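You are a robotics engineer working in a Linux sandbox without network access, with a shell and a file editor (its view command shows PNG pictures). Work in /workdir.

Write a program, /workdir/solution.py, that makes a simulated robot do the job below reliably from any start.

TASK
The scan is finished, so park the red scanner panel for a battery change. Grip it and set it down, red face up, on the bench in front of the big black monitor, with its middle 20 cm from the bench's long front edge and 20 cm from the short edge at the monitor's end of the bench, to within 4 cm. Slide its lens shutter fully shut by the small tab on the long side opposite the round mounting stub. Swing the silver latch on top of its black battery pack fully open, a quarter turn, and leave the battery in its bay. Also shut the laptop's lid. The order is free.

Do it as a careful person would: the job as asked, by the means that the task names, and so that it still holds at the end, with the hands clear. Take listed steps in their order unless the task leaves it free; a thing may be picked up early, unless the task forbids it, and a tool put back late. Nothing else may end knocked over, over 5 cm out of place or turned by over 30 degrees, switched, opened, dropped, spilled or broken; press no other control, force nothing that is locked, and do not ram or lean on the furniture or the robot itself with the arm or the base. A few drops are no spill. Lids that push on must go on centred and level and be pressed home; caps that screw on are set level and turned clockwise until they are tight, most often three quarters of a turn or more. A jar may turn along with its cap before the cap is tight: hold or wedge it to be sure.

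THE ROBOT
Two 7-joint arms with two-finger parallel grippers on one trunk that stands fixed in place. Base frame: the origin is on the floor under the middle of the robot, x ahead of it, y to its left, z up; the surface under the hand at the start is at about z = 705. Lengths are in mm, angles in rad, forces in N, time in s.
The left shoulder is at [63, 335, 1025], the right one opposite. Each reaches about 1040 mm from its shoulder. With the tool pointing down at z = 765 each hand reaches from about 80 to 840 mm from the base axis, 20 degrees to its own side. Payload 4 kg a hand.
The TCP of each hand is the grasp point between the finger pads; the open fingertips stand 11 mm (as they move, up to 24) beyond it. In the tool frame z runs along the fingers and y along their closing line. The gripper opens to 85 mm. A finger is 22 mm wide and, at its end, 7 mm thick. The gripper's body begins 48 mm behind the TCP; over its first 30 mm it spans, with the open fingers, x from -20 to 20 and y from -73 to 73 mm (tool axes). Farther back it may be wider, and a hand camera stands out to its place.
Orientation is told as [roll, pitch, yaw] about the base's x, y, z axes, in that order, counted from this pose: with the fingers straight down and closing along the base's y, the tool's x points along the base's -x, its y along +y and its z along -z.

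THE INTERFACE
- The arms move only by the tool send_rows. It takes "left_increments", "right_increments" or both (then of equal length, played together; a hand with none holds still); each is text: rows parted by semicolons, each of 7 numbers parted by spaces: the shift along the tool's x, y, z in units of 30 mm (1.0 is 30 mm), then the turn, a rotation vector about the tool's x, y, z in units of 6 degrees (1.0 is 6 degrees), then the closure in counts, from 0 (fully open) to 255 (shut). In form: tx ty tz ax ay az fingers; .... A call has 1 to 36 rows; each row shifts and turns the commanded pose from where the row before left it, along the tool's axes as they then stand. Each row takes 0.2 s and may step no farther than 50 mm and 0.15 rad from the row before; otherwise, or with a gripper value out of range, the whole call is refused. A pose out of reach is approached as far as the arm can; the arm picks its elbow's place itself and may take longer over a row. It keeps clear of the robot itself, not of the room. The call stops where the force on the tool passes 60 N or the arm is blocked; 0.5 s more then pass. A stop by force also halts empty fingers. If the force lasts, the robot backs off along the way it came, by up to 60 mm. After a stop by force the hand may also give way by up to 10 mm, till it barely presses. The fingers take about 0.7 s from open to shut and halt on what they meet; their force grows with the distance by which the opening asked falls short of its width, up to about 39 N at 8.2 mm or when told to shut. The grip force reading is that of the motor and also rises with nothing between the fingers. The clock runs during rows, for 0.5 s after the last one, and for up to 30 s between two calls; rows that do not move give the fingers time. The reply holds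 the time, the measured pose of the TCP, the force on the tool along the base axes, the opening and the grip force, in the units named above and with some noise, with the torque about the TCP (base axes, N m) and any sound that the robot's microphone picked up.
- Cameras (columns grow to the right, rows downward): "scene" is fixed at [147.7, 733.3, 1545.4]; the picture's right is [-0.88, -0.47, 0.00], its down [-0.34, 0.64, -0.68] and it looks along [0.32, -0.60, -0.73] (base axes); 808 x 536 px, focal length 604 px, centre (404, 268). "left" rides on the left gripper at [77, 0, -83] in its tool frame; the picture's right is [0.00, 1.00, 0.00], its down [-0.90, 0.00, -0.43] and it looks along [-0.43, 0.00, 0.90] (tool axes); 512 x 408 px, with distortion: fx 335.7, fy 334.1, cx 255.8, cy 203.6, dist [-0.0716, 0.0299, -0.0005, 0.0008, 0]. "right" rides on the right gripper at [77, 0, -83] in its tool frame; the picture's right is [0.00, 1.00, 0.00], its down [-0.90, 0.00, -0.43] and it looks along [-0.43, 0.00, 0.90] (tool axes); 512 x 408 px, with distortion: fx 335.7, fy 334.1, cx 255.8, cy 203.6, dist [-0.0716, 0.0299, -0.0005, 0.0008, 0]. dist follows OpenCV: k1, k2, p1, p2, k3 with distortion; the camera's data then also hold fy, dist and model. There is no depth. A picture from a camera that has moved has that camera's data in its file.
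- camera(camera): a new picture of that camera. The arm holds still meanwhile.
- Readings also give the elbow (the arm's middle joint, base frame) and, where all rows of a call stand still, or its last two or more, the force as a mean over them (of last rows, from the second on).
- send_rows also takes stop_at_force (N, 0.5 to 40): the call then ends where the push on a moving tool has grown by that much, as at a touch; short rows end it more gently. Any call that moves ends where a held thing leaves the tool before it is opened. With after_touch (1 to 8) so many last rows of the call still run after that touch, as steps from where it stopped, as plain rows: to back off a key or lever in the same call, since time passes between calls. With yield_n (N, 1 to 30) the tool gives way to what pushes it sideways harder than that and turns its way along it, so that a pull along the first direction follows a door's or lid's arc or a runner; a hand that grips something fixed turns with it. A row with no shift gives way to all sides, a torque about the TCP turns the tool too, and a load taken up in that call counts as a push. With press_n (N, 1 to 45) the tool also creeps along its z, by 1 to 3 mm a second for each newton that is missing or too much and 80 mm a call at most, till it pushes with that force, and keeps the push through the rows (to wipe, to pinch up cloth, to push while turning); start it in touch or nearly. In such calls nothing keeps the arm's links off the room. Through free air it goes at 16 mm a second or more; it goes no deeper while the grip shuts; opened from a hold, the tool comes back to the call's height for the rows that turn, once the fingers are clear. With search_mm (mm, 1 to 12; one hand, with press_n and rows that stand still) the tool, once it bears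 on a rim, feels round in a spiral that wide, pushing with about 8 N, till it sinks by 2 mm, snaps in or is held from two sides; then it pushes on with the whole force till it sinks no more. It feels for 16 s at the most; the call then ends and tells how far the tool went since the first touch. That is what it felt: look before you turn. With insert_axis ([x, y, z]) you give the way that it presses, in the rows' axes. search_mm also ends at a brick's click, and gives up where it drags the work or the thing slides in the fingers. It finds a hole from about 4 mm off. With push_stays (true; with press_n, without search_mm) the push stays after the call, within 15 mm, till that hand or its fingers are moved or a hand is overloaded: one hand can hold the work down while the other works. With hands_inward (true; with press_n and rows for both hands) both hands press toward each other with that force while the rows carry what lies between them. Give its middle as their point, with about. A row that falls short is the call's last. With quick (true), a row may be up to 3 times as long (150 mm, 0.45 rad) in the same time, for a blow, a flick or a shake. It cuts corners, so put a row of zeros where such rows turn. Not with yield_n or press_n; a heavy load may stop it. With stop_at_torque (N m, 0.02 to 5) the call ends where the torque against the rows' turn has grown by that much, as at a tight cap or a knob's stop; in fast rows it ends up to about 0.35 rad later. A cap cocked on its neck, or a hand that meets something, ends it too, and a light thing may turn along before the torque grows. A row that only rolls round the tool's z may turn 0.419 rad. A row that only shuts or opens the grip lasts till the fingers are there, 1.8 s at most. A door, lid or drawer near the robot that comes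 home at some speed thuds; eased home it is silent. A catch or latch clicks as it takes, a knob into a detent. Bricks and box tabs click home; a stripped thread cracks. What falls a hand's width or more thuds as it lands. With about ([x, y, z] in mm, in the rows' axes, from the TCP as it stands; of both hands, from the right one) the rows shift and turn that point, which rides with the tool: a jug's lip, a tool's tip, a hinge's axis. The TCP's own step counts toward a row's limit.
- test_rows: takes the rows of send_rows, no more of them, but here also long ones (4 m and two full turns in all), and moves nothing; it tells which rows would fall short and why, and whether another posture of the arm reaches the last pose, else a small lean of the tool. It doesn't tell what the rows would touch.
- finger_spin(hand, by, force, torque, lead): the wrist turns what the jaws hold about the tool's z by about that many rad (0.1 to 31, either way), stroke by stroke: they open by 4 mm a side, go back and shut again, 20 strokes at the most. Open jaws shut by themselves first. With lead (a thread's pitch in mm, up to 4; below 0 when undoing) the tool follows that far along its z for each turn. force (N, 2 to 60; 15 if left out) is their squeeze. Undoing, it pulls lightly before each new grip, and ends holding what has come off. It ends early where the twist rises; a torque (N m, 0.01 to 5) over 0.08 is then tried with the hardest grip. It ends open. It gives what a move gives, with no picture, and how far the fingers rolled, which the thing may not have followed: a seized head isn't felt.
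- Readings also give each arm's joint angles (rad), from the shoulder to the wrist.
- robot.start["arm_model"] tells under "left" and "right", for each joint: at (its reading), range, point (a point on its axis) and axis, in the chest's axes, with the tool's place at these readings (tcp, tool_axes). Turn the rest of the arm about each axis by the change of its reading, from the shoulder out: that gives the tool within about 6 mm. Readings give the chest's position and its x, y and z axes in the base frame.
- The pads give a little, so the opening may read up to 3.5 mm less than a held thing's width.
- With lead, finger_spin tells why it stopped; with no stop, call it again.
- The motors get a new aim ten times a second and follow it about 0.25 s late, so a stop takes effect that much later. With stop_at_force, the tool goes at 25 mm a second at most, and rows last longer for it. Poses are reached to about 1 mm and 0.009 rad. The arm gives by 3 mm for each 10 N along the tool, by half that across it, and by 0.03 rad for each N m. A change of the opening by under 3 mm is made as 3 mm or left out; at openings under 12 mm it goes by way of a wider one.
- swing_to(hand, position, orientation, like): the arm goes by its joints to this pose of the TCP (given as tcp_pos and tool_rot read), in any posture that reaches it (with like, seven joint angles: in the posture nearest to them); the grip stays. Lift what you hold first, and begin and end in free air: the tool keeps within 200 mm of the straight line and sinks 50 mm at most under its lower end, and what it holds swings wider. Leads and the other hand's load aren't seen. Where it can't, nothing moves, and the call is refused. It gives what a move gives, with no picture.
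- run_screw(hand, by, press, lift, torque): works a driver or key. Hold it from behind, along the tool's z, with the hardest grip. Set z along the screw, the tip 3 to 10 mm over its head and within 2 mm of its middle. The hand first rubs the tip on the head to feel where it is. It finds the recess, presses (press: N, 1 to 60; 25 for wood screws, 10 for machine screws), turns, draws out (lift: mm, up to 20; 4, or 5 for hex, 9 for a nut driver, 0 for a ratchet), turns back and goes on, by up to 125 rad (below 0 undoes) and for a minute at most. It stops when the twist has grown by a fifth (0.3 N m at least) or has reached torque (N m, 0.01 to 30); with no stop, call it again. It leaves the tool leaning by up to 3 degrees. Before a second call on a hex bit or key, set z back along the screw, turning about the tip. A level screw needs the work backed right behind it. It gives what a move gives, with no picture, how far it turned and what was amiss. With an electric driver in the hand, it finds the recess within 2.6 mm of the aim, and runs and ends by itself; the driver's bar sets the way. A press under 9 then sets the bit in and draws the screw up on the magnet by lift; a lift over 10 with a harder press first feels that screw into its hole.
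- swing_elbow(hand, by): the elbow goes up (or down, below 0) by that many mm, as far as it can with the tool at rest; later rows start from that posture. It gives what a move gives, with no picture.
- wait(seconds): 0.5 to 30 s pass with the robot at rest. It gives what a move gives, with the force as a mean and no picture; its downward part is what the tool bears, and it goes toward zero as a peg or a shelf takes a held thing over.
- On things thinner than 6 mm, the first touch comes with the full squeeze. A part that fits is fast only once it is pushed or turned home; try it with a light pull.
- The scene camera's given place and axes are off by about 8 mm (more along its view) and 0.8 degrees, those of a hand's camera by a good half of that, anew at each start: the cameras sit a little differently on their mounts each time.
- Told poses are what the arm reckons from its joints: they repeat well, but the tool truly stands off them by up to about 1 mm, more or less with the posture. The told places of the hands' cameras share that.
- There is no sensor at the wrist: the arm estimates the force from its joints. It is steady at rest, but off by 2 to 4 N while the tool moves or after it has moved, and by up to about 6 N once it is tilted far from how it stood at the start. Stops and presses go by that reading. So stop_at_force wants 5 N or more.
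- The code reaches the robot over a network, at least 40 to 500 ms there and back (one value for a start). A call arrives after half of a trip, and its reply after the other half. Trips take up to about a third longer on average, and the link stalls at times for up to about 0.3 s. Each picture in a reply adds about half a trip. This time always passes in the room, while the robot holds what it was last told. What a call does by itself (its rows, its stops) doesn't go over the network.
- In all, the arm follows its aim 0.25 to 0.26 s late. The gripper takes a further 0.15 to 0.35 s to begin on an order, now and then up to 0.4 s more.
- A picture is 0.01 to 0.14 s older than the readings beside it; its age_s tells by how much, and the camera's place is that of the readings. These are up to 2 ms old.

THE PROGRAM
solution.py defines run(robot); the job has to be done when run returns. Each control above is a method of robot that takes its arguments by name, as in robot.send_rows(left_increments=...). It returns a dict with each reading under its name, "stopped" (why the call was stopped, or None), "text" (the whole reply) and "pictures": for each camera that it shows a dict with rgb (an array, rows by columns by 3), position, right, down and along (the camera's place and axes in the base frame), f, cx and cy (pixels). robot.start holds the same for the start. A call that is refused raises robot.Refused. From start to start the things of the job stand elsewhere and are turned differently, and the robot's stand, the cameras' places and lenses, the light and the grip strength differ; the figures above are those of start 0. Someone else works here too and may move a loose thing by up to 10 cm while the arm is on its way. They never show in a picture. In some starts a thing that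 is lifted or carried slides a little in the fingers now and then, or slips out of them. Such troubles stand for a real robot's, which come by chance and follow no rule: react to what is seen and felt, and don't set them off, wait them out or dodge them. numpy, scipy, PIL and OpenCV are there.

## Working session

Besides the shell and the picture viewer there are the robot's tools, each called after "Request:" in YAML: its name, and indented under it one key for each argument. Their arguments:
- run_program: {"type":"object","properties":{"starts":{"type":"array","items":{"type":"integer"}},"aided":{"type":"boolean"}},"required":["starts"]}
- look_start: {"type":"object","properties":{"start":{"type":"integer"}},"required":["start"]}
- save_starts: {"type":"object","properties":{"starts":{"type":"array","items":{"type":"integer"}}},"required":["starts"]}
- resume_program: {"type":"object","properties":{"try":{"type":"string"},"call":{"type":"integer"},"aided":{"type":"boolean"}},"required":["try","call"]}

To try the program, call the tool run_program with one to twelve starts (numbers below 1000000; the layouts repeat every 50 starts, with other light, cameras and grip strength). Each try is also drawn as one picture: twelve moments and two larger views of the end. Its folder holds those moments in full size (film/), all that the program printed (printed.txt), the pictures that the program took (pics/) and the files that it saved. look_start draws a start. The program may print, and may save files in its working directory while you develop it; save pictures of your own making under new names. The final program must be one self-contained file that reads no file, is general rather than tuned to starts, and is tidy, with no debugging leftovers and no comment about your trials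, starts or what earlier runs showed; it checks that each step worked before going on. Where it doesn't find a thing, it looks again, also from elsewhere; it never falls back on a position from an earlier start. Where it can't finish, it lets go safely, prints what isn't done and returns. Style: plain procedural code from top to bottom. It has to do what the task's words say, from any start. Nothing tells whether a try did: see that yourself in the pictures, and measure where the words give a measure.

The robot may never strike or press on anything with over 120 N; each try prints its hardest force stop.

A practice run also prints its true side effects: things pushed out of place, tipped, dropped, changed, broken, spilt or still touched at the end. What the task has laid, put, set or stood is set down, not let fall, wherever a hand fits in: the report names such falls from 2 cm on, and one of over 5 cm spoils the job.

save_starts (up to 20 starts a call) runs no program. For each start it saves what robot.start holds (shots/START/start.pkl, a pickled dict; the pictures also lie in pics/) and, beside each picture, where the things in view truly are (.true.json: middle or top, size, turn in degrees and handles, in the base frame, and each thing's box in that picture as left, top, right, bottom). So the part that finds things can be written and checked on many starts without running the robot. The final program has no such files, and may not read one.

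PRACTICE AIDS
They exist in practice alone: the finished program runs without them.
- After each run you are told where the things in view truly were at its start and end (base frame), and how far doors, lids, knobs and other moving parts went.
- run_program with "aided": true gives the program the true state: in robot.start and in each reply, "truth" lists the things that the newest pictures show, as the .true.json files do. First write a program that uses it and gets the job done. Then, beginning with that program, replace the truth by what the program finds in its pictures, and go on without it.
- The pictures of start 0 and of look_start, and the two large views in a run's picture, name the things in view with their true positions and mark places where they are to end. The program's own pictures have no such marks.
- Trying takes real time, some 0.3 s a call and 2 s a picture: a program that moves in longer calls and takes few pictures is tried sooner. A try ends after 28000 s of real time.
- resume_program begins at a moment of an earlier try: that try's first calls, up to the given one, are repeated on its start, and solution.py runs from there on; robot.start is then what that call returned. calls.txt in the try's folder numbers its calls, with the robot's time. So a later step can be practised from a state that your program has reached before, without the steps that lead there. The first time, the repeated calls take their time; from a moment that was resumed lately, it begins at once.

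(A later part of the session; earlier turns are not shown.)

Request:
run_program:
  starts: [23,12,21]
  aided: true

```text
start 23: the program ran to its end; ended at 171 s after 74 calls; force stops 0; side effects: none; picture: runs/014_start23/film.png
truly, at the start (base frame, mm): red scanner panel middle [383.0, -382.0, 755.0], turned -98.0 degrees; bench space in front of the monitor top [470.0, 230.0, 705.0], turned -90.0 degrees; lens shutter middle [386.0, -509.0, 742.0], slid to 34.0 (shut 0.0, open 34.0); battery latch middle [474.0, -350.0, 811.0], turned to 0.0 degrees (shut 0.0, open 90.0); laptop lid middle [920.0, 143.0, 877.0], turned to 75.0 degrees (shut 0.0, open 110.0); battery pack middle [493.0, -353.0, 789.0], turned -98.0 degrees; scanner scan key middle [308.0, -331.0, 775.0], slid to -0.0 (shut 0.0, open 2.0); scanner power key middle [268.0, -325.0, 775.0], slid to -0.0 (shut 0.0, open 2.0)
truly, at the end (base frame, mm): red scanner panel middle [383.0, -382.0, 755.0], turned -98.0 degrees; bench space in front of the monitor top [470.0, 230.0, 705.0], turned -90.0 degrees; lens shutter middle [386.0, -509.0, 742.0], slid to 34.0 (shut 0.0, open 34.0); battery latch middle [474.0, -350.0, 811.0], turned to 0.0 degrees (shut 0.0, open 90.0); laptop lid middle [920.0, 143.0, 877.0], turned to 75.0 degrees (shut 0.0, open 110.0); scanner scan key middle [308.0, -331.0, 775.0], slid to -0.0 (shut 0.0, open 2.0); scanner power key middle [268.0, -325.0, 775.0], slid to -0.0 (shut 0.0, open 2.0); battery pack middle [493.0, -353.0, 789.0], turned -98.0 degrees
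truly, parts that move: lens shutter slides from 0 (shut) to 34 (open) mm: 34 at the start, 34 to 34 on the way, 34 at the end; battery latch turns from 0 (shut) to 90 (open) degrees: 0 at the start, 0 to 0 on the way, 0 at the end; laptop lid turns from 0 (shut) to 110 (open) degrees: 75 at the start, 75 to 75 on the way, 75 at the end; scanner scan key slides from 0 (shut) to 2 (open) mm: -0 at the start, -0 to -0 on the way, -0 at the end; scanner power key slides from 0 (shut) to 2 (open) mm: -0 at the start, -0 to -0 on the way, -0 at the end

start 12: the program ran to its end; ended at 181 s after 74 calls; force stops 0; side effects: none; picture: runs/014_start12/film.png
truly, at the start (base frame, mm): red scanner panel middle [386.0, -268.0, 755.0], turned -163.0 degrees; bench space in front of the monitor top [420.0, 330.0, 705.0], turned -90.0 degrees; lens shutter middle [272.0, -326.0, 742.0], slid to 34.0 (shut 0.0, open 34.0); battery latch middle [454.0, -336.0, 811.0], turned to 0.0 degrees (shut 0.0, open 90.0); laptop lid middle [870.0, 243.0, 877.0], turned to 75.0 degrees (shut 0.0, open 110.0); scanner scan key middle [399.0, -178.0, 775.0], slid to -0.0 (shut 0.0, open 2.0); scanner power key middle [387.0, -140.0, 775.0], slid to -0.0 (shut 0.0, open 2.0); battery pack middle [460.0, -355.0, 789.0], turned -163.0 degrees
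truly, at the end (base frame, mm): red scanner panel middle [386.0, -268.0, 755.0], turned -163.0 degrees; bench space in front of the monitor top [420.0, 330.0, 705.0], turned -90.0 degrees; lens shutter middle [273.0, -326.0, 742.0], slid to 34.0 (shut 0.0, open 34.0); battery latch middle [454.0, -336.0, 811.0], turned to 0.0 degrees (shut 0.0, open 90.0); laptop lid middle [870.0, 243.0, 877.0], turned to 75.0 degrees (shut 0.0, open 110.0); scanner scan key middle [399.0, -178.0, 775.0], slid to -0.0 (shut 0.0, open 2.0); scanner power key middle [387.0, -140.0, 775.0], slid to -0.0 (shut 0.0, open 2.0); battery pack middle [460.0, -355.0, 789.0], turned -163.0 degrees
truly, parts that move: lens shutter slides from 0 (shut) to 34 (open) mm: 34 at the start, 34 to 34 on the way, 34 at the end; battery latch turns from 0 (shut) to 90 (open) degrees: 0 at the start, 0 to 0 on the way, 0 at the end; laptop lid turns from 0 (shut) to 110 (open) degrees: 75 at the start, 75 to 75 on the way, 75 at the end; scanner scan key slides from 0 (shut) to 2 (open) mm: -0 at the start, -0 to -0 on the way, -0 at the end; scanner power key slides from 0 (shut) to 2 (open) mm: -0 at the start, -0 to -0 on the way, -0 at the end

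start 21: the program ran to its end; ended at 139 s after 73 calls; force stops 0; side effects: none; picture: runs/014_start21/film.png
truly, at the start (base frame, mm): red scanner panel middle [392.0, -226.0, 755.0], turned 91.0 degrees; bench space in front of the monitor top [470.0, 280.0, 705.0], turned -90.0 degrees; lens shutter middle [369.0, -101.0, 742.0], slid to 34.0 (shut 0.0, open 34.0); battery latch middle [307.0, -272.0, 811.0], turned to 0.0 degrees (shut 0.0, open 90.0); laptop lid middle [920.0, 194.0, 877.0], turned to 75.0 degrees (shut 0.0, open 110.0); battery pack middle [287.0, -273.0, 789.0], turned 91.0 degrees; scanner scan key middle [474.0, -265.0, 775.0], slid to -0.0 (shut 0.0, open 2.0); scanner power key middle [514.0, -264.0, 775.0], slid to -0.0 (shut 0.0, open 2.0)
truly, at the end (base frame, mm): red scanner panel middle [391.0, -227.0, 755.0], turned 91.0 degrees; bench space in front of the monitor top [470.0, 280.0, 705.0], turned -90.0 degrees; lens shutter middle [369.0, -101.0, 742.0], slid to 34.0 (shut 0.0, open 34.0); battery latch middle [307.0, -273.0, 811.0], turned to 0.0 degrees (shut 0.0, open 90.0); laptop lid middle [920.0, 194.0, 877.0], turned to 75.0 degrees (shut 0.0, open 110.0); scanner scan key middle [474.0, -265.0, 775.0], slid to -0.0 (shut 0.0, open 2.0); scanner power key middle [514.0, -264.0, 775.0], slid to -0.0 (shut 0.0, open 2.0); battery pack middle [287.0, -273.0, 789.0], turned 91.0 degrees
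truly, parts that move: lens shutter slides from 0 (shut) to 34 (open) mm: 34 at the start, 34 to 34 on the way, 34 at the end; battery latch turns from 0 (shut) to 90 (open) degrees: 0 at the start, 0 to 0 on the way, 0 at the end; laptop lid turns from 0 (shut) to 110 (open) degrees: 75 at the start, 75 to 75 on the way, 75 at the end; scanner scan key slides from 0 (shut) to 2 (open) mm: -0 at the start, -0 to -0 on the way, -0 at the end; scanner power key slides from 0 (shut) to 2 (open) mm: -0 at the start, -0 to -0 on the way, -0 at the end
solution.py:70: RuntimeWarning: invalid value encountered in divide
  return vector / np.linalg.norm(vector, axis=-1, keepdims=True)
```

```bash
cd /workdir; for s in 23 12 21; do echo == $s; grep RES runs/014_start$s/log.txt | cut -c8- | paste -sd'|' | sed 's/RES //g'; done; cat /tmp/rp.txt; cd dev; cat sheet.py; python3 sheet.py ../runs/014_start23 2 4 5 6 10 12 13 14
```

```text
== 23
0 0 200 [-4.5 -0.5 -0.3]|0 0 150 None|0 0 125 None|0 0 100 None|dx -10 62.4|dx -8 44.8|dx -6 43.6|dx -4 43.6|dx 4 43.2|dx 6 44.0|dx 8 57.6|dx 10 57.6|0 18 200 [-5.1 -0.2 -0.1]|0 18 150 [-4.6  1.1 -0.1]|0 18 125 None|0 18 100 None|3 0 200 [ 0.9 -0.2 -0.3]|3 0 150 [ 0.4 -0.4 -0.2]|3 0 125 [ 0.4 -0.4 -0.2]|3 0 100 [-0.  -0.4 -0.2]|3 18 200 [ 1.1 -0.  -0.4]|3 18 150 [ 0.4  0.  -0.4]|3 18 125 [ 0.5 -0.6 -0.4]|3 18 100 [ 0.3 -0.7 -0.4]
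== 12
0 0 200 [-3.9 -1.6  0.2]|0 0 150 [-3.7  1.4  0.1]|0 0 125 None|0 0 100 None|dx -10 62.3|dx -8 48.4|dx -6 44.1|dx -4 43.2|dx 4 43.2|dx 6 43.5|dx 8 57.1|dx 10 57.1|0 18 200 [-5.1 -2.   0.2]|0 18 150 [-4.7 -1.   0.4]|0 18 125 None|0 18 100 None|3 0 200 [-1.4  0.7  0. ]|3 0 150 [-1.6  0.3  0. ]|3 0 125 [-1.7  0.4  0.1]|3 0 100 [-1.5  0.5  0. ]|3 18 200 [-1.4  0.5  0. ]|3 18 150 [-1.4 -0.1 -0. ]|3 18 125 [-1.3 -0.5 -0. ]|3 18 100 [-1.4 -0.4  0. ]
== 21
0 0 200 [-1.4 -0.3 -0.2]|0 0 150 None|0 0 125 None|0 0 100 None|dx -10 62.3|dx -8 44.1|dx -6 44.1|dx -4 43.5|dx 4 44.1|dx 6 44.1|dx 8 57.2|dx 10 57.6|0 18 200 [-2.   0.8  0.2]|0 18 150 [-1.7  0.2 -0.2]|0 18 125 None|0 18 100 None|3 0 200 [-2.6 -0.1  0. ]|3 0 150 [-2.   0.1  0. ]|3 0 125 [-2.   0.1  0.1]|3 0 100 [-2.  -0.2  0. ]|3 18 200 [-2.2  0.3  0.1]|3 18 150 [-2.5  0.4  0.1]|3 18 125 [-2.3 -0.1  0.1]|3 18 100 [-2.3  0.3  0.4]
== dark
  refit_open   n=10 mean 8.4 max 10.3 bad 3 [('11', 2), ('3', 2), ('6', 2)]
  refit_shut   n=10 mean 0.0 max 0.0 bad 10 [('0', 3), ('1', 3), ('11', 3), ('14', 3), ('16', 3), ('2', 3), ('3', 3), ('5', 3)]
  rough_panel  n=108 mean 3.9 max 9.6 bad 1 [('0', 4)]
  fit_panel    n=106 mean 2.7 max 6.6 bad 3 [('14', 5), ('16', 4), ('6', 4)]
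  check        n=27 mean 2.2 max 5.3 bad 0 []
  check_tab    n=30 mean 2.9 max 6.5 bad 0 []
== bright
  refit_open   n=10 mean 8.3 max 10.3 bad 3 [('11', 2), ('3', 2), ('6', 2)]
  refit_shut   n=10 mean 0.0 max 0.0 bad 10 [('0', 3), ('1', 3), ('11', 3), ('14', 3), ('16', 3), ('2', 3), ('3', 3), ('5', 3)]
  rough_panel  n=108 mean 3.6 max 7.1 bad 1 [('0', 4)]
  fit_panel    n=106 mean 2.7 max 6.6 bad 0 []
  check        n=27 mean 2.2 max 5.3 bad 0 []
  check_tab    n=30 mean 2.9 max 6.5 bad 0 []
import sys,pickle,numpy as np,cv2
L=pickle.load(open(f'/workdir/runs/{sys.argv[1]}/log.pkl','rb'))['views']
idx=[int(a) for a in sys.argv[2:]] or list(range(len(L)))
ims=[]
for i in idx:
    im=np.ascontiguousarray(L[i]['pic']['rgb']).copy(); cv2.putText(im,str(i),(5,25),0,0.9,(255,255,0),2); ims.append(im)
n=4 if len(ims)>3 else len(ims)
ims+=[np.zeros_like(ims[0])]*(-len(ims)%n)
cv2.imwrite('/tmp/a.png',np.vstack([np.hstack(ims[i:i+n]) for i in range(0,len(ims),n)])[:,:,::-1])
```

```bash
cd /workdir/dev; python3 sheet.py 014_start23 2 3 4 5 10 11 12 13
```

```text
(no output)
```

View /tmp/a.png

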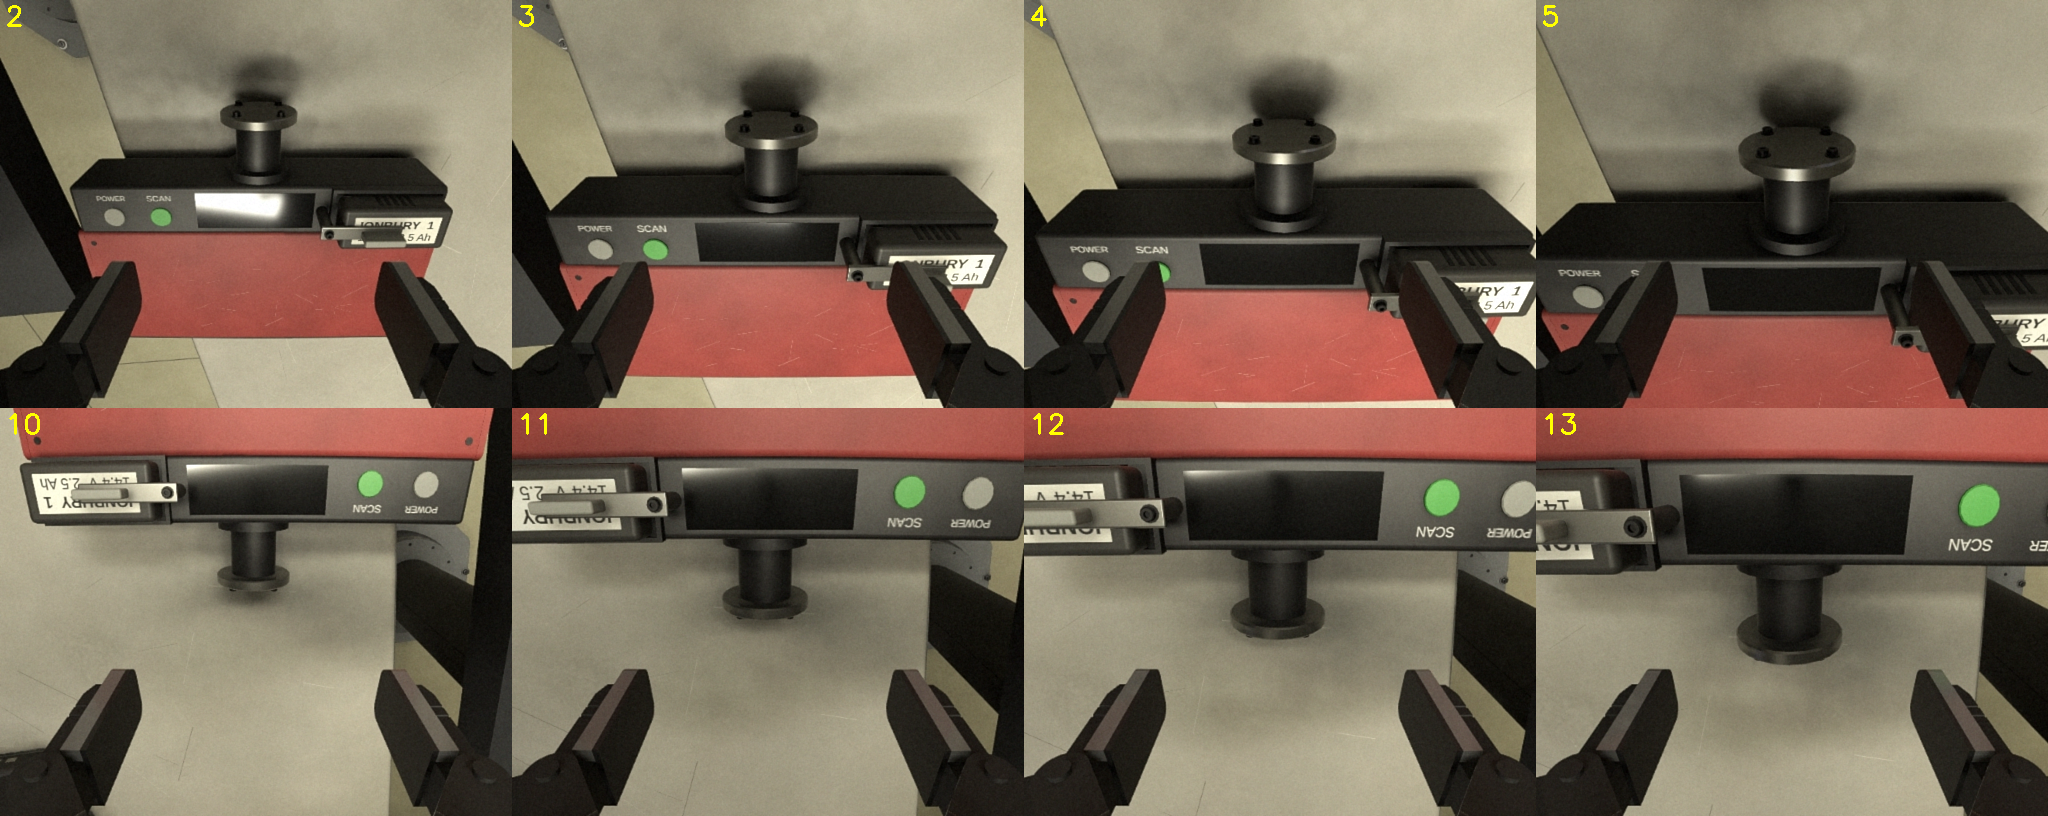

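```bash
cd /workdir/dev; ls; cat build.sh; wc -l p*.py; cat /tmp/rp.txt | head -80
```

```text
build.sh
clean.py
cs.py
devtail.py
e1.py
e2.py
e3.py
e4.py
ev.py
f1.py
lg.sh
lib0.py
m1.py
m2.py
m3.py
m4.py
mounts.pkl
p0_head.py
p1_vision.py
p2_vision.py
p3_plan.py
p4_move.py
p5_main.py
rp.py
sheet.py
sm.py
t1.py
t2.py
t3.py
t4.py
t5.py
vt.py
x1.py
x2.py
x3.py
#!/bin/bash
cd /workdir/dev
cat p0_head.py p1_vision.py p2_vision.py p3_plan.py p4_move.py p5_main.py > clean.py
if [ "$1" = "final" ]; then cp clean.py ../solution.py; else cat clean.py devtail.py $2 > ../solution.py; fi
python3 -c "import sys; sys.path.insert(0,'/workdir'); import solution; print('ok')"
   88 p0_head.py
  226 p1_vision.py
  117 p2_vision.py
  131 p3_plan.py
  120 p4_move.py
  249 p5_main.py
  931 total
== dark
  refit_open   n=10 mean 8.4 max 10.3 bad 3 [('11', 2), ('3', 2), ('6', 2)]
  refit_shut   n=10 mean 0.0 max 0.0 bad 10 [('0', 3), ('1', 3), ('11', 3), ('14', 3), ('16', 3), ('2', 3), ('3', 3), ('5', 3)]
  rough_panel  n=108 mean 3.9 max 9.6 bad 1 [('0', 4)]
  fit_panel    n=106 mean 2.7 max 6.6 bad 3 [('14', 5), ('16', 4), ('6', 4)]
  check        n=27 mean 2.2 max 5.3 bad 0 []
  check_tab    n=30 mean 2.9 max 6.5 bad 0 []
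== bright
  refit_open   n=10 mean 8.3 max 10.3 bad 3 [('11', 2), ('3', 2), ('6', 2)]
  refit_shut   n=10 mean 0.0 max 0.0 bad 10 [('0', 3), ('1', 3), ('11', 3), ('14', 3), ('16', 3), ('2', 3), ('3', 3), ('5', 3)]
  rough_panel  n=108 mean 3.6 max 7.1 bad 1 [('0', 4)]
  fit_panel    n=106 mean 2.7 max 6.6 bad 0 []
  check        n=27 mean 2.2 max 5.3 bad 0 []
  check_tab    n=30 mean 2.9 max 6.5 bad 0 []
== warm
  refit_open   n=10 mean 8.2 max 10.3 bad 3 [('11', 2), ('3', 2), ('6', 2)]
  refit_shut   n=10 mean 0.0 max 0.0 bad 10 [('0', 3), ('1', 3), ('11', 3), ('14', 3), ('16', 3), ('2', 3), ('3', 3), ('5', 3)]
  rough_panel  n=108 mean 3.4 max 9.2 bad 1 [('0', 4)]
  fit_panel    n=106 mean 2.6 max 6.7 bad 19 [('1', 4), ('11', 4), ('14', 5), ('14', 14), ('16', 4), ('3', 4), ('3', 7), ('5', 5)]
  check        n=27 mean 2.2 max 5.2 bad 4 [('16', 6), ('5', 6), ('5', 10), ('9', 6)]
  check_tab    n=30 mean 3.0 max 6.5 bad 0 []
```

```bash
cd /workdir/dev; cat p0_head.py p1_vision.py
```

```text
"""Shut the laptop, park the scanner panel, shut its lens shutter and open its battery latch.

Lengths are in mm and angles in rad. A pose is (position, axes) in the base frame.
A place is (x, y, yaw) of a thing on the bench.
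"""
import itertools

import cv2
import numpy as np
from scipy.ndimage import gaussian_filter1d
from scipy.optimize import least_squares
from scipy.spatial.transform import Rotation

DEG = np.pi / 180
UP = np.array([0.0, 0.0, 1.0])
BENCH_Z = 705.0
EDGE_DISTANCE = 200.0
CARRY_HEIGHT = 30.0
CLEAR_HEIGHT = 200.0

# The robot.
TOOL_DOWN = np.diag([-1.0, 1.0, -1.0])
SIDE = {"left": 1, "right": -1}
SHOULDER = {"left": np.array([60.0, 330.0, 1025.0]), "right": np.array([60.0, -330.0, 1025.0])}
UPPER_ARM, FOREARM, WRIST_TO_TCP = 421.0, 314.0, 310.0
LOADED_REACH = 580.0  # farther out, a shoulder cannot hold up both its arm and the panel
STAND_FRONT = 150.0
REST = {"left": np.array([290.0, 600.0, 1170.0]), "right": np.array([290.0, -600.0, 1170.0])}
OPEN, LOOSE, SHUT = 0, 125, 255
SHUT_TIP, PUSHER_HALF_WIDTH, PUSHER_HALF_THICKNESS = 24.0, 11.0, 7.0
CAMERA_PLACE = np.array([77.0, 0.0, -83.0])
CAMERA_AXES = np.array([[0.0, -0.90259, -0.4305], [1.0, 0.0, 0.0], [0.0, -0.4305, 0.90259]])

# The panel in its own frame: origin on the bench under its middle, x from the stub to the
# shutter, y from the keys to the battery.
RED_BACK, RED_FRONT, RED_END, RED_TOP = -20.7, 120.4, 160.5, 67.3
GREEN_KEY = np.array([-39.0, -82.0, 70.7])
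PANEL_CORNERS = np.array([(-68, -162, 0), (128, -162, 0), (142, 50, 0), (128, 162, 0),
                          (-68, 162, 0), (-121, 32, 0), (-121, -32, 0), (-68, -162, 0)])
PANEL_MIDDLE = np.array([12.0, 0.0, 0.0])
PANEL_WEIGHT, PANEL_MOMENT = 20.5, 2.2  # N, and N m about the stub's neck
BALANCE = np.array([-57.0, 0.0, 0.0])  # where the weight of arm and panel together bears
OVERVIEW_SPOT = np.array([20.0, 25.0, 0.0])
NECK = np.array([-93.5, 0.0, 35.0])
NECK_WIDTH, COLLAR_WIDTH, FLANGE_WIDTH = 38.0, 54.0, 64.0
TAB_SHUT_Y = 12.0
LATCH_PIVOT = np.array([-44.0, 52.0, 0.0])

# The laptop in its own frame: origin on the bench under the hinge's middle, x to the rear.
LAPTOP_FRONT, LAPTOP_SIDE, LAPTOP_TOP = -288.0, 201.0, 30.0
HINGE = np.array([0.0, 0.0, 40.0])
SCREEN_TOP, LID_BACK = 238.0, 8.0

readings = {}
aims = {}
closure = {hand: OPEN for hand in SIDE}
mounts = {hand: np.zeros(6) for hand in SIDE}
finger_pictures = {hand: [] for hand in SIDE}
panel_spots = [np.array([420.0, y, BENCH_Z]) for y in (-250, 50, 320, -520)]


class Trouble(Exception):
    """A step that did not work."""


# ---------------------------------------------------------------- geometry

def unit(vector):
    vector = np.asarray(vector, float)
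    return vector / np.linalg.norm(vector, axis=-1, keepdims=True)


def turn(axis, angle):
    vectors = np.multiply.outer(angle, np.eye(3)["xyz".index(axis)])
    return Rotation.from_rotvec(vectors.reshape(-1, 3)).as_matrix().reshape(np.shape(angle) + (3, 3))


def wrap(angle):
    return (angle + np.pi) % (2 * np.pi) - np.pi


def to_base(place, points):
    return np.asarray(points, float) @ turn("z", place[2]).T + [place[0], place[1], BENCH_Z]


def to_local(place, points):
    return (np.asarray(points, float) - [place[0], place[1], BENCH_Z]) @ turn("z", place[2])


# ---------------------------------------------------------------- pictures

def make_view(picture, mount=None):
    """A picture with its camera; mount corrects a hand camera's told place and axes."""
    view = {
        "rgb": np.asarray(picture["rgb"], np.float32),
        "eye": np.array(picture["position"], float),
        "axes": np.column_stack([picture["right"], picture["down"], picture["along"]]),
        "matrix": np.array([[picture["f"], 0, picture["cx"]],
                            [0, picture.get("fy", picture["f"]), picture["cy"]], [0, 0, 1.0]]),
        "dist": np.array(picture.get("dist", np.zeros(5)), float),
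    }
    free = np.zeros(view["rgb"].shape[:2], np.uint8)
    free[2:-2, 2:-2] = 1
    if mount is not None:
        in_tool = remounted(dict(view, eye=CAMERA_PLACE, axes=CAMERA_AXES), mount)
        for side in (-1, 1):
            finger = [(x, side * y, z) for x in (-14, 14)
                      for y, z in ((39, 14), (55, 14), (39, -45), (62, -15), (80, -45))]
            outline = cv2.convexHull(project(in_tool, finger).astype(np.int32))
            cv2.fillConvexPoly(free, outline, 0)
        view = remounted(view, mount)
    view["free"] = free.astype(np.float32)
    return view


def remounted(view, mount):
    return dict(view, eye=view["eye"] + view["axes"] @ mount[:3],
                axes=view["axes"] @ Rotation.from_rotvec(mount[3:]).as_matrix())


def project(view, points):
    local = (np.asarray(points, float) - view["eye"]) @ view["axes"]
    flat = np.clip(local[..., :2] / np.maximum(local[..., 2:], 1.0), -3, 3)
    x, y = flat[..., 0], flat[..., 1]
    k1, k2, p1, p2, k3 = view["dist"]
    r2 = x * x + y * y
    scale = 1 + r2 * (k1 + r2 * (k2 + r2 * k3))
    bent = np.stack([x * scale + 2 * p1 * x * y + p2 * (r2 + 2 * x * x),
                     y * scale + p1 * (r2 + 2 * y * y) + 2 * p2 * x * y], -1)
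    return bent * np.diag(view["matrix"])[:2] + view["matrix"][:2, 2]


def sample(image, pixels):
    grid = np.asarray(pixels, np.float32)
    grid = grid.reshape(-1, grid.shape[-2], 2)
    values = cv2.remap(image, grid[..., 0], grid[..., 1], cv2.INTER_LINEAR)
    return values.reshape(np.shape(pixels)[:-1] + image.shape[2:])


def look_up(view, image, points):
    """The image's values at points of the room, and which of these are in sight."""
    pixels = project(view, points)
    return sample(image, pixels), sample(view["free"], pixels) > 0.99


def level_grid(xs, ys, z):
    return np.stack(np.broadcast_arrays(np.asarray(xs)[:, None], np.asarray(ys)[None, :], z), -1)


def edge_samples(edges, spacing):
    """Points, directions and outward directions along edges given as (start, end, outward)."""
    rows = []
    for start, end, outward in edges:
        start, end = np.array(start, float), np.array(end, float)
        count = int(np.linalg.norm(end - start) / spacing) + 1
        rows += [(point, unit(end - start), outward) for point in np.linspace(start, end, count)]
    return np.array(rows, float).transpose(1, 0, 2)


def edge_normals(view, points, along, outward):
    pixels = project(view, points)
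    tangent = unit(project(view, points + along) - pixels)
    normal = tangent[..., ::-1] * [1, -1]
    sign = np.sign(np.sum(normal * (project(view, points + outward) - pixels), -1, keepdims=True))
    return pixels, normal * sign


def edge_hits(image, free, pixels, normals, reach):
    """Where the image falls most steeply along each normal, and by how much (0 if hidden)."""
    steps = np.arange(-reach - 3, reach + 3.1, 0.5)
    spots = pixels[:, None] + steps[:, None] * normals[:, None]
    profile = gaussian_filter1d(sample(image, spots), 1.5, axis=1)
    fall = profile[:, :-8] - profile[:, 8:]
    steps = steps[4:-4]
    peak = fall.max(1)
    near = np.abs(steps - steps[fall.argmax(1)][:, None]) <= 3
    weight = np.maximum(fall - 0.5 * peak[:, None], 0) * near + 1e-9
    offset = weight @ steps / weight.sum(1)
    return pixels + offset[:, None] * normals, peak * (sample(free, spots).min(1) > 0.99)


def fit_mount(picture, brightness):
    """A hand camera's error on its mount, from the outline of the open fingers, or None."""
    view = dict(make_view(picture), eye=CAMERA_PLACE, axes=CAMERA_AXES)
    edges = []
    for side in (-1, 1):
        inner, outer, tip = 42.5 * side, 49.5 * side, 11.0
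        edges += [((10, inner + side, tip - 1.2), (10, outer - side, tip - 1.2), (0, 0, 1)),
                  ((10.7, outer, tip - 4), (10.7, outer, tip - 8), (0, side, 0)),
                  ((7, inner, tip), (-7, inner, tip), (0, -side, 0)),
                  ((-10.7, inner, tip - 5), (-10.7, inner, tip - 30), (0, -side, 0))]
    points, along, outward = edge_samples(edges, 1.0)
    dark = -cv2.GaussianBlur(brightness / np.percentile(brightness, 70), (0, 0), 1.0)

    span = np.arange(-12.0, 12.1)
    shifts = np.stack(np.meshgrid(span, span, 1.5 * span), -1).reshape(-1, 1, 3)
    normals = edge_normals(view, points, along, outward)[1]
    pixels = project(view, points - shifts @ CAMERA_AXES.T)
    contrast = sample(dark, pixels - 3 * normals) - sample(dark, pixels + 3 * normals)
    mount = np.append(shifts[np.minimum(contrast, 0.4).mean(1).argmax(), 0], np.zeros(3))

    spread = np.array([4, 4, 6, 0.3 * DEG, 0.3 * DEG, 0.3 * DEG])
    for reach in (5, 3):
        pixels, normals = edge_normals(remounted(view, mount), points, along, outward)
        hits, fall = edge_hits(dark, view["free"], pixels, normals, reach)
        clear = fall > 0.12

        def misfit(scaled):
            moved = project(remounted(view, scaled * spread), points)
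            return np.append(np.sum((moved - hits) * normals, 1)[clear] / 2, scaled)

        fit = least_squares(misfit, mount / spread, loss="soft_l1")
        mount = fit.x * spread
    good = np.zeros(len(points), bool)
    good[clear] = np.abs(fit.fun[:-6]) < 0.75
    return mount if good.reshape(2, -1).mean(1).min() > 0.7 else None


# ---------------------------------------------------------------- finding the panel

def colour_maps(view):
    red, green, blue = cv2.GaussianBlur(view["rgb"], (0, 0), 1.0).transpose(2, 0, 1)
    is_red = (red - np.maximum(green, blue) > 0.2 * (red + green) + 4) & (blue > 0.55 * green)
    is_green = green - np.maximum(red, blue) > 0.08 * (red + green) + 5
    return is_red.astype(np.float32), is_green.astype(np.float32)


def rough_panel(view):
    """The place that best explains the red area and the dark strip beside it, or None."""
    cell = 4.0
    xs, ys = np.arange(-80, 1000, cell), np.arange(-1000, 800, cell)
    grid = level_grid(xs, ys, BENCH_Z + RED_TOP)
    red, seen = look_up(view, colour_maps(view)[0], grid)
    count, labels, stats, _ = cv2.connectedComponentsWithStats(((red > 0.5) & seen).astype(np.uint8))
    if count < 2 or stats[1:, cv2.CC_STAT_AREA].max() * cell ** 2 < 8000:
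        return None
    spots = grid[labels == 1 + stats[1:, cv2.CC_STAT_AREA].argmax()]
    box_yaw = cv2.minAreaRect(spots[:, :2].astype(np.float32))[2] * DEG

    model = level_grid(np.arange(-62, 150, 6.0), np.arange(-189, 190, 6.0), RED_TOP).reshape(-1, 3)
    on_face = (model[:, 0] > RED_BACK) & (model[:, 0] < RED_FRONT) & (np.abs(model[:, 1]) < RED_END)
    on_strip = (model[:, 0] < RED_BACK - 4) & (np.abs(model[:, 1]) < 150)
    on_key = np.linalg.norm(model - GREEN_KEY, axis=1) < 14
    brightness = view["rgb"].mean(2)
    is_dark = brightness < 0.6 * np.median(view["rgb"][..., 0][colour_maps(view)[0] > 0])
    layers = np.dstack([*colour_maps(view), is_dark]).astype(np.float32)
    best, best_score = None, 0.0
    for yaw in box_yaw + np.arange(4) * np.pi / 2:
        local = spots @ turn("z", yaw)
        low, high = np.percentile(local, [0.3, 99.7], axis=0)
        for x in (low[0] - RED_BACK, high[0] - RED_FRONT):
            for y in (low[1] + RED_END, high[1] - RED_END):
                place = np.array([*(turn("z", yaw) @ [x, y, 0])[:2], yaw])
                values, seen = look_up(view, layers, to_base(place, model))
                red, green, dark = (values * seen[:, None]).T
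                score = (np.sum((2 * red - seen)[on_face]) - red[~on_face].sum()
                         + np.sum((2 * dark - seen)[on_strip]) + 40 * green[on_key].sum())
                if score > best_score:
                    best, best_score = place, score
    return best


def fit_panel(view, place):
    """The exact place from the red face's edges and the green key, or None if they don't fit."""
    red = view["rgb"][..., 0] - view["rgb"][..., 1]
    green = colour_maps(view)[1]
    eye = to_local(place, view["eye"])
    back_end = 150 if eye[0] > RED_BACK else 35
    edges = [((RED_BACK, -150, RED_TOP), (RED_BACK, back_end, RED_TOP), (-1, 0, 0))]
    front_z = RED_TOP if eye[0] < RED_FRONT + 30 else RED_TOP - 5
    edges.append(((RED_FRONT, -140, front_z), (RED_FRONT, 140, front_z), (1, 0, 0)))
    for side in (-1, 1):
        if side * eye[1] < RED_END:
            edges.append(((RED_BACK + 8, side * RED_END, RED_TOP),
                          (RED_FRONT - 8, side * RED_END, RED_TOP), (0, side, 0)))
    points, along, outward = edge_samples(edges, 4.0)
    is_end = outward[:, 1] != 0
    pixel = np.linalg.norm(eye - [50, 0, RED_TOP]) / view["matrix"][0, 0]
    ring = GREEN_KEY + level_grid(np.arange(-24, 24.1), np.arange(-24, 24.1), 0).reshape(-1, 3)

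    def lying(state, local):
        tipped = Rotation.from_rotvec([state[3] * DEG, state[4] * DEG, 0]).apply(local)
        return to_base(state, tipped) + 2 * state[5] * UP

    state = np.append(place, np.zeros(3))
    for reach in (16, 7, 3):
        axes = turn("z", state[2])
        pixels, normals = edge_normals(view, lying(state, points), along @ axes.T, outward @ axes.T)
        hits, fall = edge_hits(red, view["free"], pixels, normals, max(3, round(reach / pixel)))
        clear = fall > max(10, 0.4 * np.percentile(fall, 90))
        on_key, seen = look_up(view, green, lying(state, ring))
        on_key = (on_key > 0.5) & seen
        has_key = 200 < on_key.sum() < 380
        key = project(view, lying(state, ring[on_key].mean(0))) if has_key else np.zeros(2)
        if clear.sum() < 25:
            return None

        def misfit(state):
            across = np.sum((project(view, lying(state, points)) - hits) * normals, 1)[clear]
            off_key = (project(view, lying(state, GREEN_KEY)) - key) * has_key
            return np.concatenate([across * pixel / 1.5, off_key * pixel, 2 * state[3:]])

        fit = least_squares(misfit, state, loss="soft_l1", x_scale=[1, 1, 0.01, 1, 1, 1])
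        state = fit.x
    good = np.abs(fit.fun[:-5]) < 1.0
    face = to_base(state, level_grid(np.arange(-10, 111, 10), np.arange(-150, 151, 10), RED_TOP))
    on_face, seen = look_up(view, colour_maps(view)[0], face)
    if good.sum() < 25 or good.mean() < 0.75 or not seen.any() or on_face[seen].mean() < 0.8:
        return None
    key_in_sight = look_up(view, green, lying(state, ring))[1].all()
    if not has_key and (key_in_sight or np.sum(good & is_end[clear]) < 8):
        return None
    return np.array([state[0], state[1], wrap(state[2])])
```

```bash
cd /workdir/dev; cat p2_vision.py
```

```text
# ---------------------------------------------------------------- finding the rest

def log_colour(view):
    return np.log(cv2.GaussianBlur(view["rgb"], (0, 0), 0.8) + 10)


def fit_laptop(view):
    """The laptop's place from the outline of its dark base on the pale bench, or None."""
    brightness = log_colour(view).mean(2)
    edges = [((LAPTOP_FRONT, -180, 0), (LAPTOP_FRONT, 180, 0), (-1, 0, 0))]
    edges += [((LAPTOP_FRONT + 15, y, LAPTOP_TOP), (-60, y, LAPTOP_TOP), (0, np.sign(y), 0))
              for y in (-LAPTOP_SIDE, LAPTOP_SIDE)]
    points, _, outward = edge_samples(edges, 25.0)
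    place = np.array([950.0, 200.0, 0.0])
    for reach, step, yaws, near in ((250, 10, 4 * np.arange(-5, 6), 10), (16, 2, np.arange(-4, 5), 4)):
        span = np.arange(-reach, reach + 1, step)
        origins = level_grid(place[0] + span, place[1] + span, BENCH_Z).reshape(-1, 1, 3)
        bands = points + np.multiply.outer([near, 30, -near, -40, -80], outward)
        fits = []
        for yaw in place[2] + yaws * DEG:
            values, seen = look_up(view, brightness, origins + bands[:, None] @ turn("z", yaw).T)
            contrast = np.clip(values[:2].min(0) - values[2:].max(0), 0, 0.5) * seen.all(0)
            best = contrast.sum(1).argmax()
            fits.append((contrast[best], np.array([*origins[best, 0, :2], yaw])))
        contrast, place = max(fits, key=lambda fit: fit[0].sum())
    shares = [np.mean(contrast[outward @ edge[2] > 0.5] > 0.2) for edge in edges]
    return place if shares[0] > 0.7 and min(shares) > 0.35 else None


def on_lid(angle, radius, behind=0.0, y=0.0):
    """A point in the laptop's frame, so far out from the hinge and so far behind the lid."""
    return HINGE + turn("y", angle) @ [-radius, y, behind]


def lid_angle(view, laptop):
    """How far the lid is open, from the lit screen's top edge; None if no screen shows."""
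    colour = log_colour(view)
    angles = np.arange(50, 116) * DEG
    (screen, seen), (bezel, also_seen) = (
        look_up(view, colour, to_base(laptop, [[on_lid(angle, radius, y=y) for y in range(-140, 141, 10)]
                                               for angle in angles]))
        for radius in (SCREEN_TOP - 12, SCREEN_TOP + 10))
    lit = seen & also_seen & (screen[..., 2] > screen[..., 0] - 0.05)
    contrast = np.percentile((screen - bezel)[..., 2] * lit, 40, axis=1)
    if contrast.max() < 0.8:
        return None
    return np.average(angles, weights=np.maximum(contrast - 0.8 * contrast.max(), 0))


def bench_edge(view, start, heading, length):
    """The first straight edge met on the bench from start along heading: (point, normal) or None."""
    colour = log_colour(view)
    distances, along = np.arange(-12, 600, 2.0), np.arange(-length / 2, length / 2, 3.0)
    headings = heading + np.arange(-8, 8.1, 0.5) * DEG
    strength = np.zeros((len(headings), len(distances) - 12))
    for row, yaw in enumerate(headings):
        values, seen = look_up(view, colour, to_base([*start[:2], yaw], level_grid(distances, along, 0)))
        step = values[:-4] - values[4:]
        sharp = step[4:-4] - (step[:-8] + step[8:]) / 2
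        sharp *= (seen[:-12] & seen[12:])[..., None]
        strength[row] = np.abs(np.median(sharp, axis=1)).max(1)
    strong = np.flatnonzero(strength.max(0) > 0.06)
    if len(strong) == 0:
        return None
    window = strength[:, :strong[0] + 12]
    row, column = np.unravel_index(window.argmax(), window.shape)
    normal = turn("z", headings[row])[:, 0]
    return start + distances[column + 6] * normal, normal


def fit_goal(view, laptop):
    """The goal from the bench's front and short edges; its yaw is the bench's. None if unseen."""
    before_laptop = to_base(laptop, [LAPTOP_FRONT - 40, 100, 0])
    front = bench_edge(view, before_laptop, np.pi, 220)
    if front is None or np.linalg.norm(front[0] - before_laptop) < EDGE_DISTANCE:
        return None
    yaw = np.arctan2(-front[1][1], -front[1][0])
    short = bench_edge(view, (front[0] + before_laptop) / 2, yaw + np.pi / 2, 260)
    if short is None or abs(short[1] @ front[1]) > 4 * DEG:
        return None
    normals = np.array([front[1][:2], short[1][:2]])
    offsets = np.array([front[0] @ front[1], short[0] @ short[1]]) - EDGE_DISTANCE
    return np.append(np.linalg.solve(normals, offsets), yaw)


def tab_position(view, place):
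    """The y of the shutter's grey tab on the panel's black side, or None."""
    ys = np.arange(-12, 68, 0.5)
    points = [[(x, y, z) for x, z in ((133, 50), (137, 50), (141, 48), (141, 42))] for y in ys]
    values, seen = look_up(view, log_colour(view).mean(2), to_base(place, points))
    band = np.convolve(values.mean(1), np.ones(13) / 13, "same")
    contrast = band[20:-20] - np.maximum(band[:-40], band[40:])
    if not seen.all() or contrast.max() < 0.25:
        return None
    return np.average(ys[20:-20], weights=np.maximum(contrast - 0.7 * contrast.max(), 0))


def on_latch(angle, radius, ahead, z):
    """A point in the panel's frame, so far out from the latch's pivot and so far ahead of it."""
    return LATCH_PIVOT + turn("z", -angle) @ [ahead, radius, z]


def latch_angle(view, place):
    """How far the latch is open, from its bar over the red face; 0 where it isn't over it."""
    redness = log_colour(view) @ np.array([1, -1, 0], np.float32)
    angles = np.arange(50, 111) * DEG
    left, bar, right = (
        look_up(view, redness, to_base(place, [[on_latch(angle, radius, ahead + across, 102)
                                                for radius in range(40, 56, 3) for across in (-3, 0, 3)]
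                                               for angle in angles]))[0].mean(1)
        for ahead in (-12, 0, 12))
    contrast = np.minimum(left, right) - bar
    if contrast.max() < 0.25:
        return 0.0
    return np.average(angles, weights=np.maximum(contrast - 0.7 * contrast.max(), 0))
```

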